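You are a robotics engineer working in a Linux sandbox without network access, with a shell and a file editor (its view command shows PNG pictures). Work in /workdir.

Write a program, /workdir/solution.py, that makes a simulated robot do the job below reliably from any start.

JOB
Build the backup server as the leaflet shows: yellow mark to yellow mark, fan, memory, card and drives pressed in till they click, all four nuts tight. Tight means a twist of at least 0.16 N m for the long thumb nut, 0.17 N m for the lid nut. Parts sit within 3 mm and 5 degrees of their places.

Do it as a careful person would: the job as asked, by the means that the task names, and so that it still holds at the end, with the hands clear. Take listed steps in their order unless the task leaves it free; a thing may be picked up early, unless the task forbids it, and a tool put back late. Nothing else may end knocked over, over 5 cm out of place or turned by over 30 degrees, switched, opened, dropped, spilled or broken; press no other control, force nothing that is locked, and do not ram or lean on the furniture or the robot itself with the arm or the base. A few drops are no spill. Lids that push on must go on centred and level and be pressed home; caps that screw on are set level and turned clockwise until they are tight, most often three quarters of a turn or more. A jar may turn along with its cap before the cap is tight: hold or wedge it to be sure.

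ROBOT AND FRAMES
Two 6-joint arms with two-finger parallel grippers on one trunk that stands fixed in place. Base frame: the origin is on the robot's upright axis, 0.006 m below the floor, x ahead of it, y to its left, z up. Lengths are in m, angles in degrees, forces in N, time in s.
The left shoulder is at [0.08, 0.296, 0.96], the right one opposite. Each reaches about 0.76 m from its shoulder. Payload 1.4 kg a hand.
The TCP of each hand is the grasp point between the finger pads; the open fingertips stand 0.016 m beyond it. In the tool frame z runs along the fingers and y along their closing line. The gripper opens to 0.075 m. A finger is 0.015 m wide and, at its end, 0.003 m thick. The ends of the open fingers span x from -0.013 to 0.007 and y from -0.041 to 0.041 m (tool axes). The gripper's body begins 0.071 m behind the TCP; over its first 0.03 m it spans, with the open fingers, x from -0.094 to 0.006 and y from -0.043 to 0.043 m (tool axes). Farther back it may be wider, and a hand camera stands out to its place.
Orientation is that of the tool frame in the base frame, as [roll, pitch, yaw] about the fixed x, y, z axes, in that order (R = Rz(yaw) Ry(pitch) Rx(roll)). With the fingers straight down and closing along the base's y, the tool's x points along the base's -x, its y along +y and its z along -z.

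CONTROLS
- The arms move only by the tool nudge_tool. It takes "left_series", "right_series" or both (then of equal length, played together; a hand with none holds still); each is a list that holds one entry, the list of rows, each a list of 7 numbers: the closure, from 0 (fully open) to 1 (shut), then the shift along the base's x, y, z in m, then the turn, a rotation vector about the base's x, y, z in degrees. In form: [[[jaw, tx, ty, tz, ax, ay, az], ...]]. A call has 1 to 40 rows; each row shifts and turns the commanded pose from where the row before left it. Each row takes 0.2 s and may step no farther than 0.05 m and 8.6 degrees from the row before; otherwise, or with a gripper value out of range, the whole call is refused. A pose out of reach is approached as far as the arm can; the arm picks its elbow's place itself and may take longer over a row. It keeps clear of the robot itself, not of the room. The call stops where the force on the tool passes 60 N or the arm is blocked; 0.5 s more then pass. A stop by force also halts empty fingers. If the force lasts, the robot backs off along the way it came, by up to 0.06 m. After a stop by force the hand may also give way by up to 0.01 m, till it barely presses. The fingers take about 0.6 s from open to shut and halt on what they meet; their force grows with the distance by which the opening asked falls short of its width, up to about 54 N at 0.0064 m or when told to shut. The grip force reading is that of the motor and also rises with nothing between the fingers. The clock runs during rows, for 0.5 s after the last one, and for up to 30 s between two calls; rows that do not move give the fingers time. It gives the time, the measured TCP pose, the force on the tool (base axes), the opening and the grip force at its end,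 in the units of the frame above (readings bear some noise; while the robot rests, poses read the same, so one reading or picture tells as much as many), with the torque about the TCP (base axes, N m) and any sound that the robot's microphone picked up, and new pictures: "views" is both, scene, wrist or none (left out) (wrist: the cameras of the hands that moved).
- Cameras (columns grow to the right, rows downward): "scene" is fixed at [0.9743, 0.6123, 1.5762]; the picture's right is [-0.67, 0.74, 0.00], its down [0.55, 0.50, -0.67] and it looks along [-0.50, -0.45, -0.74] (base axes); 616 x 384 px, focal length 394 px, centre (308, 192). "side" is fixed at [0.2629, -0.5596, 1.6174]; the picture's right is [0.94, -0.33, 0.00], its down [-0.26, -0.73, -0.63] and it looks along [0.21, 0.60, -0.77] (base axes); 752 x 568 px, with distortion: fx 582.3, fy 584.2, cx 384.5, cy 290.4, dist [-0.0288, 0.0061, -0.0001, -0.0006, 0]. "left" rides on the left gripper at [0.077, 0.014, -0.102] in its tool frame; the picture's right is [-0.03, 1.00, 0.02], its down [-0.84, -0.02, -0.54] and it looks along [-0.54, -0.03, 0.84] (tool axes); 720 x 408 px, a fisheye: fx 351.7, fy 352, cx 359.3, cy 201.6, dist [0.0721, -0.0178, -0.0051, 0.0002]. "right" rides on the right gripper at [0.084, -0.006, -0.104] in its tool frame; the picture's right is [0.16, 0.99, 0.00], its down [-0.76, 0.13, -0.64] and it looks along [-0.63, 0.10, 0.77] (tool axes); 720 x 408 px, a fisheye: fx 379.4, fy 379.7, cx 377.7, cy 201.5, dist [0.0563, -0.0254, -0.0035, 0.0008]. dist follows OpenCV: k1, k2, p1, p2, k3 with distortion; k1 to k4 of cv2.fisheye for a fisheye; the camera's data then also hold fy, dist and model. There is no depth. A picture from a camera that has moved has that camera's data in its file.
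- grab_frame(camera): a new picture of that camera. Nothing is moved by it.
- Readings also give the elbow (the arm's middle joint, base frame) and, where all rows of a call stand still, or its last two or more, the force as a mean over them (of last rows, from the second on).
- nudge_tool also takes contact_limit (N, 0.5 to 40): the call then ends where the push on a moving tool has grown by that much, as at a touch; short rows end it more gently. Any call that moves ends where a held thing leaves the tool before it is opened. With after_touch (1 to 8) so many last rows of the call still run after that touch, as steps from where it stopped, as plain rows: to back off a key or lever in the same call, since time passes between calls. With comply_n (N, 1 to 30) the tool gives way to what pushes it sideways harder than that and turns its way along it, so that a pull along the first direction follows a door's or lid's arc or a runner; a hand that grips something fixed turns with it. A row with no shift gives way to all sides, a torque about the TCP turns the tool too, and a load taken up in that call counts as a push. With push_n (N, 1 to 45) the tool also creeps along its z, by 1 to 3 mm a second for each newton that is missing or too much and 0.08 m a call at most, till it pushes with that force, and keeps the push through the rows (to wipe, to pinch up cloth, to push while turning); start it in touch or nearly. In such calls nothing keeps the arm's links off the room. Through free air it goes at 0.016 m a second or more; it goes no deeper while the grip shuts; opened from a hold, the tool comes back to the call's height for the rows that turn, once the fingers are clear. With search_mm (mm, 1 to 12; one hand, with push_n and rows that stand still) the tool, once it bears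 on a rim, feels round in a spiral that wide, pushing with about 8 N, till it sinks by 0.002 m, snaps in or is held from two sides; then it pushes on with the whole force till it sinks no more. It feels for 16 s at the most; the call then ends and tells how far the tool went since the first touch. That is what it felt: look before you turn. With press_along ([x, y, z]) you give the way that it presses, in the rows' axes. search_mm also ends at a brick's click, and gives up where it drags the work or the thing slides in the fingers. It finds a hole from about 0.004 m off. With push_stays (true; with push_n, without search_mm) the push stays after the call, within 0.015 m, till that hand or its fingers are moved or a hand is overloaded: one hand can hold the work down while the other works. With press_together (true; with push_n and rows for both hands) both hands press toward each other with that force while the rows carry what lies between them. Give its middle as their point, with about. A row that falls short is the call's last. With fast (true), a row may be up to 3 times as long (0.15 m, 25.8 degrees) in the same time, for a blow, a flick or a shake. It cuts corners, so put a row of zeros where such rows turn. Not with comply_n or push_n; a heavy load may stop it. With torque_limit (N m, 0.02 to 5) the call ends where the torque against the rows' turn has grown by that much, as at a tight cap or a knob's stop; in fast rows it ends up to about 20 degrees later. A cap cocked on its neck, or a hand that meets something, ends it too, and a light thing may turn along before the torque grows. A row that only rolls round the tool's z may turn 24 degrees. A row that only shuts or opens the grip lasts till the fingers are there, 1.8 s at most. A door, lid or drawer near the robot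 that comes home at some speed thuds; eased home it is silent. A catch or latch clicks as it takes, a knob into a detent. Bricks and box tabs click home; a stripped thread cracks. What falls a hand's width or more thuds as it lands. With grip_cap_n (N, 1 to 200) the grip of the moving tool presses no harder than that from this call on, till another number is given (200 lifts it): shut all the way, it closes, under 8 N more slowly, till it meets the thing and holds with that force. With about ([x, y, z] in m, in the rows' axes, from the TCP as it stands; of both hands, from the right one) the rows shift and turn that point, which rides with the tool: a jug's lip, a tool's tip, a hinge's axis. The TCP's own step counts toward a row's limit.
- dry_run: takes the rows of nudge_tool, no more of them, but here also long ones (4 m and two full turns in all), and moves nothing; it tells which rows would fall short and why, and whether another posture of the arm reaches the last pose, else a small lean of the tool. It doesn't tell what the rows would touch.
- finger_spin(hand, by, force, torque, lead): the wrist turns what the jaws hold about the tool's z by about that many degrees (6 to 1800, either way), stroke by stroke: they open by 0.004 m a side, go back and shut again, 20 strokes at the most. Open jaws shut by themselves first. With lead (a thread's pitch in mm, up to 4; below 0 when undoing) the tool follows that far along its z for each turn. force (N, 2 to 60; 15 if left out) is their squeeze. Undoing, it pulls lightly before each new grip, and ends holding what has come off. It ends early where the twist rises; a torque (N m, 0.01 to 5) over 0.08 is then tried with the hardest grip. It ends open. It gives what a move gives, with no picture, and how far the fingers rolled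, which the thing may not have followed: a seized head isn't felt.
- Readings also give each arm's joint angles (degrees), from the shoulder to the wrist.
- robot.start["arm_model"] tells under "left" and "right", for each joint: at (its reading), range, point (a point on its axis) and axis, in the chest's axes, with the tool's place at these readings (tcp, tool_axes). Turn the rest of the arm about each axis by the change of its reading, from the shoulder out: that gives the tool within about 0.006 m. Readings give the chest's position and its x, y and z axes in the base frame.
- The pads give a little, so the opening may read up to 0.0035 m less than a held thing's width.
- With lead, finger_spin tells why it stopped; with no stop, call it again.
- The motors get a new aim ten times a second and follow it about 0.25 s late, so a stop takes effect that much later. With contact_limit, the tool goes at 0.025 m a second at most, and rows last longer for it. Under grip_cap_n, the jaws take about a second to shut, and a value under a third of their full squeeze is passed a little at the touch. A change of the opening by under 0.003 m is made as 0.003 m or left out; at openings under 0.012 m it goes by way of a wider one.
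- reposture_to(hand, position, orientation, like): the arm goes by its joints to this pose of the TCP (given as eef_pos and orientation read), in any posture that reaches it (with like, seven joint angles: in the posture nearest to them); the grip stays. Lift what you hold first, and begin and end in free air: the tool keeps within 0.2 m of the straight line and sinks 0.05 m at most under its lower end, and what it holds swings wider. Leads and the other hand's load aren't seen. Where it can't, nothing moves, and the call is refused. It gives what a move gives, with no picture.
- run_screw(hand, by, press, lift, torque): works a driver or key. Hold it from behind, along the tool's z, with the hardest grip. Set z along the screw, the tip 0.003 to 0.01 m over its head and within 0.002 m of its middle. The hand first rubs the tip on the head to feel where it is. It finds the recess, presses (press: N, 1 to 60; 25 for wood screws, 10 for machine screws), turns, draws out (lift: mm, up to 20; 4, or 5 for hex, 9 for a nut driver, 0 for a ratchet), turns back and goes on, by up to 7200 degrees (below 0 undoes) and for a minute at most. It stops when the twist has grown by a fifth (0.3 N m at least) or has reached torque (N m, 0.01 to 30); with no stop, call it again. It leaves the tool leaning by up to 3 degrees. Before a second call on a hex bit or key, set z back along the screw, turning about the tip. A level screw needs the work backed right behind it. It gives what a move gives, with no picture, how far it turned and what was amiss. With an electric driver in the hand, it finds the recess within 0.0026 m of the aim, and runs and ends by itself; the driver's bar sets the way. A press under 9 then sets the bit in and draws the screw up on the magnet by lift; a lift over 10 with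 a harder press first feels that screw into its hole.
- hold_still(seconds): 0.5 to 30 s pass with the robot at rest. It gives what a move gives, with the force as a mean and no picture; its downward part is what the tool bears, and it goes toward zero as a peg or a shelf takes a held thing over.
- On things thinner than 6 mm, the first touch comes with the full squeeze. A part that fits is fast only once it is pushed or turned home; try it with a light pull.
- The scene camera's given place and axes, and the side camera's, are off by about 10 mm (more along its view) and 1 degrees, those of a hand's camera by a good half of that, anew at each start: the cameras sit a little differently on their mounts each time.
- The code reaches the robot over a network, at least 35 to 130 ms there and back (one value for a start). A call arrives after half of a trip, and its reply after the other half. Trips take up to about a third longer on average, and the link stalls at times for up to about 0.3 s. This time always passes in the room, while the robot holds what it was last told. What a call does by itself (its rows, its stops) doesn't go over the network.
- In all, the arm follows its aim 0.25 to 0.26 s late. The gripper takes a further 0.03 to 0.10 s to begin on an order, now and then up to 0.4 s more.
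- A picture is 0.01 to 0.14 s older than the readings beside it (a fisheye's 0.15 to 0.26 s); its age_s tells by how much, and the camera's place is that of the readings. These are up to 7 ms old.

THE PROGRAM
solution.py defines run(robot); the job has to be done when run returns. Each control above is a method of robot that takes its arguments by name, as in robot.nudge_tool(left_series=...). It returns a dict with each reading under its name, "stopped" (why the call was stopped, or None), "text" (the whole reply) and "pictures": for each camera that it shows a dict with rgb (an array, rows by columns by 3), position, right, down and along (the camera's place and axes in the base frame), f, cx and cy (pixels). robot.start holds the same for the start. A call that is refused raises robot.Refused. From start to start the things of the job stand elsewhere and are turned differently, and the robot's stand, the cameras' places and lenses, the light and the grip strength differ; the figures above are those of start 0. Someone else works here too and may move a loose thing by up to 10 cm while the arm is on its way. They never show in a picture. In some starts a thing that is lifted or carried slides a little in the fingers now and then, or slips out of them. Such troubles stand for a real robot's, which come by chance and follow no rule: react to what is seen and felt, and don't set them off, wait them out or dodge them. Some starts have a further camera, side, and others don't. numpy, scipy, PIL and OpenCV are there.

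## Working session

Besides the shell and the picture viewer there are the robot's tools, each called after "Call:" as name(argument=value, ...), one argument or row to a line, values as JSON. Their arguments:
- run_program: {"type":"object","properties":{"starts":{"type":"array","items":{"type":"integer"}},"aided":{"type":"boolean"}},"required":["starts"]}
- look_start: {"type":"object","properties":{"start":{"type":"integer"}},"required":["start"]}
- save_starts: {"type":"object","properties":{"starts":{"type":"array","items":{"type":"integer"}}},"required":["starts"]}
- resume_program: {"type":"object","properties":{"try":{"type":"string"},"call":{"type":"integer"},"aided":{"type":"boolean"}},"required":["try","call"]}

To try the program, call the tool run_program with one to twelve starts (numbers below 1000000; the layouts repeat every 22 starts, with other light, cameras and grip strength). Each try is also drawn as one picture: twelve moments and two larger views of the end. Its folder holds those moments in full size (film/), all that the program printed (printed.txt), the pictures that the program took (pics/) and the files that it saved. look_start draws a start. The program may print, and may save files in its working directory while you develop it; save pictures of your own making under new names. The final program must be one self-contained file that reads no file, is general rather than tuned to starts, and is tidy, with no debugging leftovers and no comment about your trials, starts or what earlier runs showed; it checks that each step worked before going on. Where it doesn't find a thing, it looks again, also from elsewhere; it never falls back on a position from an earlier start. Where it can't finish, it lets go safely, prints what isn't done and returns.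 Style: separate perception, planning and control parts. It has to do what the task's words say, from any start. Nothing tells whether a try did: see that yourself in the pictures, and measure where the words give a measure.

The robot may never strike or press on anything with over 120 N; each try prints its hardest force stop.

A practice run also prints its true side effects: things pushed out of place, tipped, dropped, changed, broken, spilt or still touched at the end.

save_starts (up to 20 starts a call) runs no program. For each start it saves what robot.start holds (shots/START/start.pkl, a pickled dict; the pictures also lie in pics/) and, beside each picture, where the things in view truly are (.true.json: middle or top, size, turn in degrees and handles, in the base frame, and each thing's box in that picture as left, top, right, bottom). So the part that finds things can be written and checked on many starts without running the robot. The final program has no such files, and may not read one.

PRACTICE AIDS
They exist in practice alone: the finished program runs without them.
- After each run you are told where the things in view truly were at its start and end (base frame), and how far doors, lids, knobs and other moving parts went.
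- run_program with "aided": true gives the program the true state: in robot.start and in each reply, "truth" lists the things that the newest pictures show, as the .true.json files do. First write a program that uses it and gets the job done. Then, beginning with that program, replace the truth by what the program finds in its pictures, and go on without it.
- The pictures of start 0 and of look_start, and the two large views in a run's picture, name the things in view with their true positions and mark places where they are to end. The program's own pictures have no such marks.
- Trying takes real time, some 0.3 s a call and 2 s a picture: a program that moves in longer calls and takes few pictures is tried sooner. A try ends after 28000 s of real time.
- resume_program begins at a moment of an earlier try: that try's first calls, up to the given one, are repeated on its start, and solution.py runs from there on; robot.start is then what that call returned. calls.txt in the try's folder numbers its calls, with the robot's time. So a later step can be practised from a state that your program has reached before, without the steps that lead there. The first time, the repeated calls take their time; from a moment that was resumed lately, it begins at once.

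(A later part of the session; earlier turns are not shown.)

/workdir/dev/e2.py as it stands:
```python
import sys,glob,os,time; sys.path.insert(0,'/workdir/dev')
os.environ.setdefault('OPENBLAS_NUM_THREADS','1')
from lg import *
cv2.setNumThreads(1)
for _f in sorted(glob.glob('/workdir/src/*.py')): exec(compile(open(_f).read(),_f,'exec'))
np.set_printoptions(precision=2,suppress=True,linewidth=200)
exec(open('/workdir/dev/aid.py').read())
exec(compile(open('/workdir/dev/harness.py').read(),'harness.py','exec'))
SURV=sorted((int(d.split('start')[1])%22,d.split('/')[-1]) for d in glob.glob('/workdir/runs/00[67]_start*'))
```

View /workdir/v/a.png

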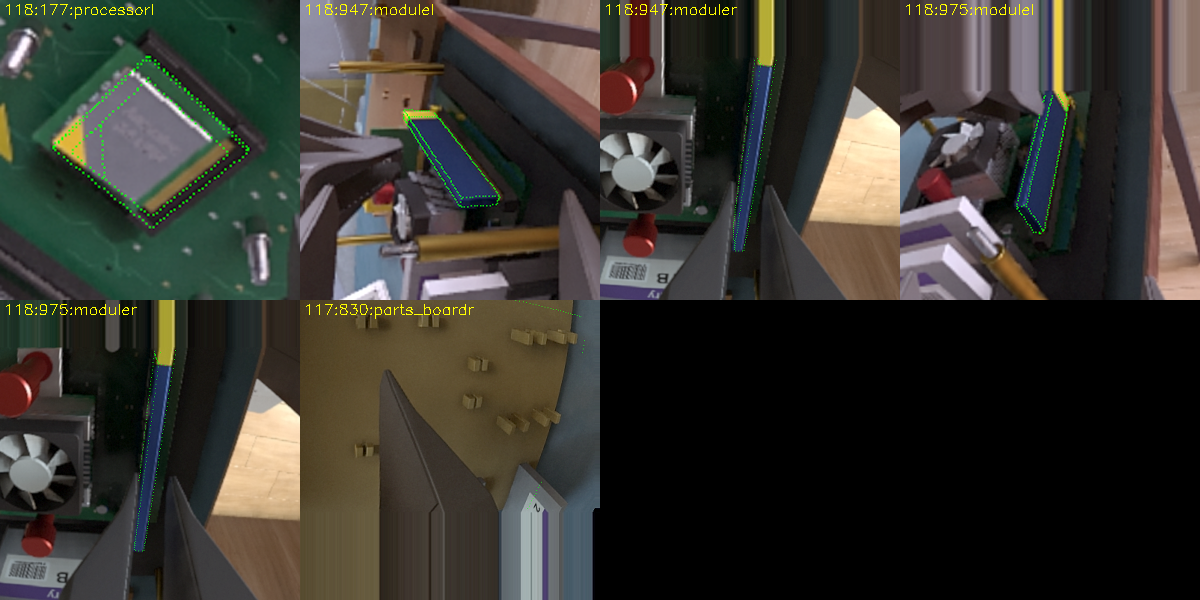

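```bash
cd /workdir; wc -l src/*.py; ls runs | tail -12; cat dev/ed.py; cat dev/x6.py; cat solution.py
```

```text
   240 src/a_geometry.py
   169 src/b_models.py
   213 src/c_view.py
   272 src/d_belief.py
   217 src/e_scene.py
   183 src/f_charts.py
   162 src/g_survey.py
   219 src/h_paths.py
   146 src/i_grasps.py
   209 src/j_itinerary.py
   180 src/k_frame.py
   159 src/l_rig.py
   209 src/m_hands.py
   208 src/o_fitting.py
    96 src/p_nuts.py
   286 src/z_job.py
  3168 total
018_start94
018_start97
018_start98
018_start99
019_start112
019_start114
019_start117
019_start118
019_start125
019_start128
019_start129
019_start131
import glob
def _f(p): return glob.glob('/workdir/src/%s_*.py'%p)[0] if len(p)<3 else p
def sub(p,*prs):
    p=_f(p); s=open(p).read()
    for a,b in zip(prs[::2],prs[1::2]):
        assert a in s,(p,a); s=s.replace(a,b)
    open(p,'w').write(s)
def cut(p,a,b,new):
    p=_f(p); s=open(p).read(); i=s.index(a); j=s.index(b,i+1) if b else len(s); open(p,'w').write(s[:i]+new+s[j:])
import e2
exec(compile(open('/workdir/dev/logs.py').read(),'logs.py','exec'),e2.__dict__)
from e2 import *
def run(robot):
    try: e2.run(LogRobot(robot))
    except Exception: say(traceback.format_exc()); print(traceback.format_exc()[-300:])
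def build(s):
    D.job=s; s.find(s.scene.things,2)
    for stage in STAGES:
        s.persist(s.bring_frame,stage,tries=3)
        if stage in (SLOTS,BAYS): s.persist(s.bring_board,stage,tries=2)
        for n,seat in enumerate(stage+SLOTS*(stage is BAYS)):
            k=SEATS.index(seat)
            if D.t>2600 or (k in(2,3,4) and SEATS[1] not in s.done) or (k>10 and SEATS[10] not in s.done) or (n>=len(stage) and seat not in s.done): continue
            if not s.persist(s.install,seat,tries=4):
                with suppress(Setback): s.empty_hands()
                for a in s.scene.arms:
                    if a.load:
                        with suppress(Setback): s.hands.park(a)
                        a.load.parent=None; a.load=None; s.rig.open(a)
        s.persist(s.return_board,tries=2)
Job.build=build
import sys; sys.path.insert(0,'/workdir/dev')
from x6 import run
```

```bash
cd /workdir; cat src/e_scene.py src/f_charts.py
```

```text
# =============================================================================
# Perception: keeping track of the scene
# =============================================================================

TABLE_TOP = Model([box((-12, 1000), 1100, (-100, 0), TABLE)], spacing=500)
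LEAFLET = Model([box((x, x + 50), 215, (0, min(x + 55, 285)), WHITE) for x in range(0, 350, 50)], spacing=500)

# How far a thing may have slid unnoticed, by what bears it.
ON_TABLE, AT_REST = doubt((10, 10, 0), (0, 0, 4)), doubt((9, 9, 2), (4, 4, 8))
IN_SEAT = doubt(3, 4)


class Scene:
    """The arms, the table and the things of the job, kept up to date from readings and pictures."""

    def __init__(self, start):
        self.belief = Belief()
        self.arms = [Arm(self.belief, name, start) for name in ('left', 'right')]
        self.size = Numbers(self.belief, [1.0], [0.045])
        self.table = Node(self.belief, None, shift(z=0.74), doubt((0, 0, 12), 0))
        self.frame = Thing(self.belief, FRAME, self.size)
        self.board = Thing(self.belief, PARTS_BOARD, self.size)
        self.lid_board = Thing(self.belief, LID_BOARD, Numbers(self.belief, [1.0], [0.045]))
        self.parts = [Thing(self.belief, seat.kind, self.size) for seat in SEATS]
        self.things = [self.frame, self.board, self.lid_board] + self.parts
        self.sink, self.lid = (part for part in self.parts if part.kind in (SINK, LID))
        self.edge, self.leaflet = shift(0.11), shift(2)
        self.false_finds = []
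        self.random, self.variety = np.random.default_rng(0), 0.0

    @property
    def scale(self):
        return self.size.values[0]

    def read(self, reply):
        for arm in self.arms:
            arm.read(reply)

    def varied(self, costs):
        """Costs with some chance added, so that what has failed is next tried in another way."""
        return costs + self.variety * self.random.random(np.shape(costs))

    def other(self, arm):
        return self.arms[arm is self.arms[0]]

    def bodies(self, without=()):
        """The table and what is known to be on it or in the hands."""
        things = [thing for thing in self.things if thing.found and thing not in without]
        return [thing.body() for thing in things] + [self.leaflet_body(), Body(TABLE_TOP, self.table.pose @ self.edge, 1.0)]

    def leaflet_body(self):
        return Body(LEAFLET, self.table.pose @ self.leaflet, 1.0)

    def overhang(self, points):
        """How far points lie beyond the table's near edge."""
        return (self.edge[:3, 3] - points) @ self.edge[:3, 0]

    def clashes(self, thing, lift):
        """Whether a thing, even that much higher, would take up much of the same room as something else."""
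        def share_inside(a, b):
            points = carry(inverse(b.pose) @ a.pose, a.model.skin * a.scale) / b.scale
            return np.mean(b.model.distance(points, 0.01) < 2 * MM)

        own = thing.body()._replace(pose=shift(z=lift) @ thing.pose)
        others = [other.body() for other in [self.frame] + self.parts if other.found and other is not thing]
        shares = [max(share_inside(own, other), share_inside(other, own)) for other in others]
        pierced = FRAME.model.distance(carry(inverse(self.frame.pose), [thing.middle]) / self.scale, 0.01)[0] < MM
        return max(shares + [share_inside(own, self.leaflet_body())]) > 0.3 or thing.kind.round and pierced

    def lose(self, part):
        """Has a part looked for anew, by preference elsewhere."""
        self.false_finds.append((part.kind, part.pose[:3, 3]))
        part.parent = None

    def loose_parts(self):
        return [part for part in self.parts if part.parent in (self.table, self.board)]

    def bearer(self, point):
        """What bears a loose part at a point: the parts board, or else the table."""
        half = PARTS_BOARD.model.corners.max(0) * self.scale - 0.004
        return self.board if self.board.found and (abs(carry(inverse(self.board.pose), point)) < half)[:2].all() else self.table

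    def riders(self, thing):
        return [part for part in self.parts if part.parent is thing]

    def landmarks(self):
        """The frame, and the topmost of the large parts built into it."""
        return [self.frame] + [part for part in (self.sink, self.lid) if part.parent is self.frame][-1:]

    def landmarks_near(self, point):
        things = self.frame, self.board, self.lid_board, self.lid
        return [thing for thing in things if thing.parent in (self.table, self.frame) and norm(thing.middle - point) < 0.25]

    def seat_pose(self, seat):
        """Where a part belongs. The fan's seat goes with the heat sink, which has some play."""
        place = shift(*np.array(seat.place) * MM * self.scale)
        if seat.kind is FAN and self.sink.parent is self.frame:
            place = shift(*self.sink.local[:2, 3], place[2, 3]) @ turn(Z, heading(self.sink.local[:, 0]))
        return self.frame.pose @ place


class Sight:
    """A picture just taken by an arm's camera, to be compared with the scene."""

    def __init__(self, scene, arm, picture):
        self.scene, self.arm, self.view = scene, arm, View(picture)

    def as_seen(self, bodies):
        to_camera = inverse(self.arm.camera.pose)
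        return [body._replace(pose=to_camera @ body.pose) for body in bodies]

    @property
    def hands(self):
        return self.as_seen([arm.body() for arm in self.scene.arms])

    @cached_property
    def past_hands(self):
        """The picture, blanked where the hands are in the way."""
        return np.where(self.view.covered(self.hands)[..., None], np.float32(np.nan), self.view.image)

    def expected(self, stride):
        """The depth and the colour that the known things would give the picture."""
        rays = self.view.rays(self.view.grid(stride))
        depth, colours = cast(self.as_seen(self.scene.bodies()) + self.hands, rays.reshape(-1, 3))[:2]
        return depth.astype(np.float32).reshape(rays.shape[:2]), colours.reshape(rays.shape[:2])

    def relative(self, node, scaled):
        """A node's pose in the camera's axes, and how its look changes with each unknown."""
        camera, origin = self.arm.camera, node.pose[:3, 3]
        pose = inverse(camera.pose) @ node.pose
        slopes = step_axes(camera.pose).T @ (node.slopes(origin) - camera.slopes(origin))
        if scaled:
            slopes[:3, node.size.slots] = -pose[:3, 3:] / node.scale
        return pose, slopes

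    def believe(self, node, fit, error, scaled=True):
        """Takes a fit into the belief; the error is that of the model."""
        scale = node.scale if scaled else 1

        def measure():
            pose, slopes = self.relative(node, scaled)
            pose[:3, 3] *= scale / node.scale if scaled else 1
            return step_between(pose, fit.pose), slopes

        information = fit.information @ inverse(np.eye(6) + error @ fit.information)
        self.scene.belief.fuse(measure, information, rounds=3 if norm(measure()[0][:3]) > 4 * MM else 1)

    def fit_fingers(self):
        """Learns how the camera sits on the hand."""
        error = doubt(0.4, 0.15)
        covariance = self.scene.belief.doubt(self.relative(self.arm.tool, False)[1]) + error
        hand, = self.as_seen([self.arm.body()])
        start = rough_fit(self.view, hand, [], self.view.image, covariance)
        fit = fine_fit(self.view, hand._replace(pose=start), [], hand.pose, covariance)
        if fit.score > 0.65:
            self.believe(self.arm.tool, fit, error, scaled=False)
        return fit

    def model_error(self, thing):
        """How far a fit may be off because edges lie a little otherwise than modelled: most of all in depth."""
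        middle, radius = carry(inverse(self.arm.camera.pose), thing.middle), thing.kind.model.radius
        blur = (0.2 * MM + 0.0007 * norm(middle)) / radius
        return doubt(0.2, np.degrees(0.6 * blur)) + np.pad(np.outer(middle, middle) * blur ** 2, (0, 3))

    def fit(self, thing, leeway=None):
        """Looks for a thing near where it is believed to be, or a leeway (its parent's axes) farther."""
        covariance = self.scene.belief.doubt(self.relative(thing, True)[1]) + doubt(0.3, 0.2)
        if leeway is not None:
            axes = step_axes(inverse(self.arm.camera.pose) @ thing.base)
            covariance = covariance + axes @ leeway @ axes.T
        body, *others, table = self.as_seen([thing.body()] + self.scene.bodies(without=[thing]))
        others.append(table._replace(pose=table.pose @ shift(z=-0.03)))
        start = rough_fit(self.view, body, others, self.past_hands, covariance)
        return fine_fit(self.view, body._replace(pose=start), others + self.hands, body.pose, covariance + self.model_error(thing))

    def take(self, thing, fit):
        """Believes a fit that is good enough, and tells whether it was. A black thing shows few of its edges."""
        good = fit.score > (0.36 if thing.kind is FAN else 0.5)
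        if good:
            self.believe(thing, fit, self.model_error(thing))
        return good


def match(sights, thing, leeway=None):
    """How well a thing can be fitted to the pictures, counting each by how much of it shows."""
    fits = [sight.fit(thing, leeway) for sight in sights]
    return np.average([0.5] + [fit.score for fit in fits], weights=[10] + [min(fit.count, 100) for fit in fits])


def catch_slip(sights, arm):
    """Tries the load slid and swung far between the pads, and keeps that if it looks clearly better."""
    thing, local = arm.load, arm.load.local
    trials = [(-match(sights, thing, arm.slip(1)) - 0.1, local)]
    slips = (0, 0), (0, 0.012), *pairs((-36, -24, -12, 12, 24, 36), [0])
    for swing, slide in slips if trials[0][0] > -0.85 else []:
        thing.local = shift(*slide * arm.tool.pose[2, :3] * (-1, 0, -1)) @ turned_about(local, PADS, Y, swing)
        trials.append((-match(sights, thing, arm.slip(1.5 if swing else 3)), thing.local))
    thing.local = cheapest([(-0.55, local)] + trials)[1]
    if thing.local is not local:
        thing.loosen(arm.slip(2))


def track(sights, thing):
    """Brings a thing's pose up to date, and tells whether it was seen. It may have slid on what bears it."""
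    scene = sights[0].scene
    leeway = IN_SEAT if thing.parent is scene.frame else AT_REST if thing in scene.parts else ON_TABLE
    for arm in scene.arms:
        if arm.load is thing:
            catch_slip(sights, arm)
            leeway = arm.slip(1)
    fits = [(sight.fit(thing, leeway), sight.fit(thing), sight) for sight in sights]
    if any(moved.score > max(fit.score, 0.53) + 0.07 and moved.count > max(0.7 * fit.count, 25) for moved, fit, _ in fits):
        thing.loosen(leeway)
    fits.sort(key=lambda row: -row[0].score * min(row[0].count, 100))
    return any([sight.take(thing, sight.fit(thing)) for *_, sight in fits])


# =============================================================================
# Perception: charts of the table, drawn from many pictures
# =============================================================================

# For each colour of the palette the mean and the spread of its tone: the logarithms of its brightness,
# of red against green and of yellow against blue, counted from the grey of the fingers.
TONES, TONE_SPREADS = np.hsplit(np.array([
    (-0.45, 0.0, -0.02, 0.3, 0.07, 0.1), (-0.2, -0.75, 0.0, 0.3, 0.27, 0.15), (0.45, 0.12, 1.5, 0.3, 0.1, 0.6),
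    (0.4, 0.15, 0.85, 0.3, 0.08, 0.25), (0.05, 0.24, 0.95, 0.35, 0.11, 0.3), (0.05, -0.02, 0.0, 0.38, 0.07, 0.1),
    (0.85, -0.05, -0.02, 0.33, 0.07, 0.1), (-0.45, 1.15, 0.7, 0.35, 0.35, 0.35), (-0.1, -0.43, -0.8, 0.4, 0.25, 0.28),
    (0.4, 0.1, -0.35, 0.35, 0.1, 0.16), (0.6, -0.07, -0.1, 0.38, 0.07, 0.1), (0.0, 0.0, 0.0, 0.43, 0.05, 0.07),
    (0.35, 0.19, 0.45, 0.4, 0.07, 0.11), (0.2, -0.17, -0.24, 0.4, 0.05, 0.06), (0.3, 0.0, 0.1, 0.8, 0.3, 0.4)], np.float32), 2)
TONE_AXES = np.array([(1 / 3, 1 / 3, 1 / 3), (1, -1, 0), (0.5, 0.5, -1)], np.float32)
COARSE = 3
CELL = 0.004
CHART = np.stack(np.meshgrid(np.arange(0.1, 0.93, CELL), np.arange(-0.7, 0.7, CELL), 0, indexing='ij'), -1)[:, :, 0]


def tones_of(view):
    coarse = cv2.resize(view.rgb, tuple(view.size // COARSE), interpolation=cv2.INTER_AREA)
    return np.log(coarse + np.float32(10)) @ TONE_AXES.T


def blurred(image, width):
    return np.atleast_3d(cv2.GaussianBlur(image.astype(np.float32), (0, 0), width, borderType=cv2.BORDER_REPLICATE))


def relief(tones):
    """The ways in which tones stand out from those around them, all of about the same strength."""
    change = (tones - blurred(tones, 3)) * np.float32([1, 2, 1.5])
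    return change / (norm(change)[..., None] + np.float32(0.12))


def seen_from_above(kind, scale):
    """The colours, cell by cell, of a kind of thing that stands on the table; narrow gaps in black close."""
    xs, ys = (np.arange(-n, n + 1) * CELL / scale for n in (kind.model.corners.max(0)[:2] * scale / CELL).astype(int) + 7)
    depth, which = kind.model.cast(20 * Z, unit(np.array(list(pairs(xs, ys, [-20])))))
    colours = np.where(np.isfinite(depth), kind.model.colours[which], WOOD if kind is LID else TABLE).reshape(len(xs), -1)
    return cv2.medianBlur(cv2.morphologyEx(colours.astype(np.uint8), cv2.MORPH_OPEN, np.ones((5, 1))), 5)


class TopView:
    """The table and the flat things on it, as most pictures agree they look from above."""

    def __init__(self, survey, indices=None):
        layers = []
        for sight in survey.sights(indices):
            pixels = sight.view.project(carry(inverse(sight.arm.camera.pose) @ survey.scene.table.pose, CHART + 0.007 * Z))
            hidden = sight.view.covered(sight.hands)[::COARSE, ::COARSE, None]
            tones = np.where(hidden, np.float32(np.nan), tones_of(sight.view) - survey.greys[sight.arm])
            layers.append(sample(tones, (pixels + 0.5) / COARSE - 0.5, np.nan))
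        layers = np.sort(layers, axis=0)
        median = np.take_along_axis(layers, np.isfinite(layers).sum(0, keepdims=True) // 2, 0)[0]
        self.relief = relief(np.where(np.isnan(median), TONES[TABLE], median))

    def matches(self, colours, yaws, allowed):
        """Poses on the table, at allowed cells and best first, at which a pattern of colours shows."""
        pattern, size = relief(TONES[colours]), int(np.hypot(*colours.shape)) | 1
        best, turns = np.zeros((2,) + allowed.shape)
        for yaw in yaws:
            middle = (np.array(colours.shape[::-1]) - 1) / 2
            warp = cv2.getRotationMatrix2D(tuple(middle), float(yaw), 1)
            warp[:, 2] += size // 2 - middle
            kernel = cv2.warpAffine(pattern, warp, (size, size))
            scores = sum(cv2.filter2D(self.relief[..., k], -1, kernel[..., k], borderType=cv2.BORDER_CONSTANT) for k in range(3))
            best, turns = np.maximum(best, scores * allowed), np.where(scores > best, yaw, turns)
        while True:
            cell = np.unravel_index(best.argmax(), best.shape)
            yield shift(*CHART[cell]) @ turn(Z, turns[cell])
            best *= 1 - np.exp(-norm(CHART - CHART[cell]) / 0.02)

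    def explain(self, thing):
        """Wipes out what a thing that has been found accounts for."""
        half = thing.kind.model.corners.max(0) * thing.scale + 1.5 * CELL
        self.relief[(abs(carry(inverse(thing.pose), CHART + thing.pose[2, 3] * Z)) < half)[..., :2].all(-1)] = 0


@lru_cache(maxsize=None)
def colour_spots(kind):
    """Points on a kind of thing, from its middle, with the direction from which each shows and its colour."""
    random, rows = np.random.default_rng(0), []
    for direction in unit(random.standard_normal((60, 3))):
        aims = random.uniform(kind.model.corners.min(0), kind.model.corners.max(0), (100, 3)) - kind.model.middle
        rays = unit(aims - direction)
        depth, which = kind.model.cast(kind.model.middle + direction, rays)
        rows += [(direction + rays[k] * depth[k], direction, kind.model.colours[which[k]]) for k in np.flatnonzero(depth < 2)]
    order = random.permutation(len(rows))
    return [np.array(column)[order] for column in zip(*rows)]


def unexplained(tones, colours):
    """How much (0 to 255) each pixel shows of each colour, other than those expected there in the light at hand."""
    misses, backdrop = tones - TONES[colours], np.isin(colours, (TABLE, WOOD))[..., None]
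    light, means = np.zeros(3, np.float32), TONES.copy()
    for width in 3, 1.5, 1:
        weights = backdrop * np.exp(-np.square((misses - light) / (width * np.float32([0.5, 0.1, 0.14]))).sum(-1, keepdims=True))
        on_table = weights * (colours == TABLE)[..., None]
        tint = (on_table * (misses - light)).sum((0, 1)) / (on_table.sum() + 50) * (0.5, 1, 1)
        misses[colours == TABLE] -= tint
        means[TABLE] += tint
        light = blurred(weights * misses, 10) / (blurred(weights, 10) + 0.02)
    squares = sum(np.square(((tones - light)[..., k, None] - means[:, k]) / TONE_SPREADS[:, k]) for k in range(3))
    seen = 1 / (np.square(np.square(1 + squares / 6)) * np.sqrt(TONE_SPREADS.prod(1)))
    expected = cv2.dilate(np.eye(len(TONES), dtype=np.uint8)[colours], None)
    rivals = 3 * (seen * expected).max(-1, keepdims=True) + 0.25 * seen.max(-1, keepdims=True)
    return (255 * np.clip((seen / (seen + rivals) - 0.25) / 0.55, 0, 1)).astype(np.uint8)


class ColourChart:
    """For each place above the table, how much of each colour shows there that the known things don't explain."""

    def __init__(self, survey, allowed):
        self.scene = scene = survey.scene
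        levels = 31 if scene.lid.parent is scene.frame else 20
        total = np.zeros((levels, allowed.sum(), len(TONES)), np.uint16)
        count = np.ones(total.shape[:2] + (1,), np.uint16)
        for sight in survey.sights():
            depth, colours = sight.expected(COARSE)
            evidence, depth = unexplained(tones_of(sight.view) - survey.greys[sight.arm], colours), cv2.erode(depth, None)
            for level in range(levels):
                seen = carry(inverse(sight.arm.camera.pose) @ scene.table.pose @ shift(z=level * CELL), CHART[allowed])
                pixels = sight.view.project(seen)
                cells = np.flatnonzero(sight.view.inside(pixels))
                columns, rows = (pixels[cells] / COARSE).astype(int).T
                free = norm(seen[cells]) < depth[rows, columns] + 0.02
                total[level, cells[free]] += evidence[rows[free], columns[free]]
                count[level, cells[free]] += 1
        self.volume = np.zeros((levels,) + allowed.shape + (len(TONES),), np.uint8)
        self.volume[:, allowed] = total // count
        clutter = blurred(self.volume[0].max(-1), 9) / blurred(255.0 * allowed + 1, 9)
        remoteness = np.min([norm((CHART - thing.middle)[..., :2]) for thing in scene.things[:3] if thing.found], 0)
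        self.odds = allowed * np.clip(1.4 - 2 * clutter[..., 0], 0.02, 1) * np.clip(2.1 - 5 * remoteness, 0.15, 1)

    def likely_cells(self, kind):
        """The cells round the places where a kind's colours gather in a patch of its size, a few places at a time."""
        colours, counts = np.unique(colour_spots(kind)[2], return_counts=True)
        size = 0.35 * kind.model.radius / CELL
        evidence = self.volume[..., colours].max(0)
        patches = blurred(evidence, size) - 0.7 * blurred(evidence, 3 * size)
        strength = np.exp(np.average(np.log(np.maximum(patches, 1)), -1, np.sqrt(counts))) * self.odds
        while True:
            cells = np.zeros(strength.shape, bool)
            for _ in range(4):
                apart = norm(CHART - CHART[np.unravel_index(strength.argmax(), strength.shape)])
                cells |= apart < CELL * (size + 2)
                strength *= apart > CELL * (1.5 * size + 3)
            yield np.argwhere(cells * self.odds)

    def guesses(self, thing, cells, most):
        """The poses, unlike each other and best first, at which a thing's colours show, each with how well."""
        kind, scene, rows = thing.kind, self.scene, []
        spots, directions, colours = colour_spots(kind)
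        places = CHART[tuple(cells.T)] + scene.table.pose[:3, 3]
        floors = ground(scene.bodies(without=set(scene.parts) - {scene.lid}), places) - places[:, 2]
        decks = ground([part.body() for part in scene.landmarks()[1:]], places) - places[:, 2]
        floors = np.maximum(np.clip(floors, 0, 0.02), np.minimum(decks, CLOSING[-1].place[2] * MM * scene.scale))
        for way in kind.ways_to_lie:
            heights = floors - carry(way, kind.model.corners - kind.model.middle)[:, 2].min() * thing.scale
            total, weight = 0.0, 0.0
            for colour in np.unique(colours):
                own = carry(way, spots[(colours == colour) & (directions @ way[2, :3] > 0.5)]) * thing.scale
                if len(own) >= 15:
                    x, y, z = np.rint(np.c_[cells, heights / CELL].T[..., None] + own[:60].T[:, None] / CELL).astype(int)
                    shown = self.volume.ravel()[np.ravel_multi_index((z, x, y, colour), self.volume.shape, 'clip')].mean(1)
                    total, weight = total + len(own) ** 0.4 * np.log(shown / 255 + 0.03), weight + len(own) ** 0.4
            scores = np.exp(total / weight) * np.sqrt(self.odds[tuple(cells.T)]) * (1 if way[2, 2] > 0.9 else 0.85)
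            rows += [(scores[k], shift(*places[k] + heights[k] * Z) @ way) for k in np.argsort(-scores)[:60]]
        chosen = []
        for score, pose in sorted(rows, key=lambda row: -row[0]):
            alike = [other for _, other in chosen if other[2, :3] @ pose[2, :3] > 0.9]
            near = [other for other in alike if norm((pose - other)[:2, 3]) < 0.3 * kind.model.radius + 3 * CELL]
            if len(alike) < (most if pose[2, 2] > 0.9 else most // 2) and all(kind.apart(pose, other) > 25 for other in near):
                chosen.append((score, pose))
        return [(score, pose @ shift(*-kind.model.middle * thing.scale)) for score, pose in chosen]

    def explain(self, thing):
        """Wipes out what a thing that has been found accounts for."""
        near = norm((CHART - thing.middle)[..., :2]) < thing.kind.model.radius + 0.01
        for level, layer in enumerate(self.volume):
            points = carry(inverse(thing.pose) @ self.scene.table.pose, CHART[near] + level * CELL * Z) / thing.scale
            layer[near] *= thing.kind.model.distance(points, 0.01)[:, None] > 0.007
```

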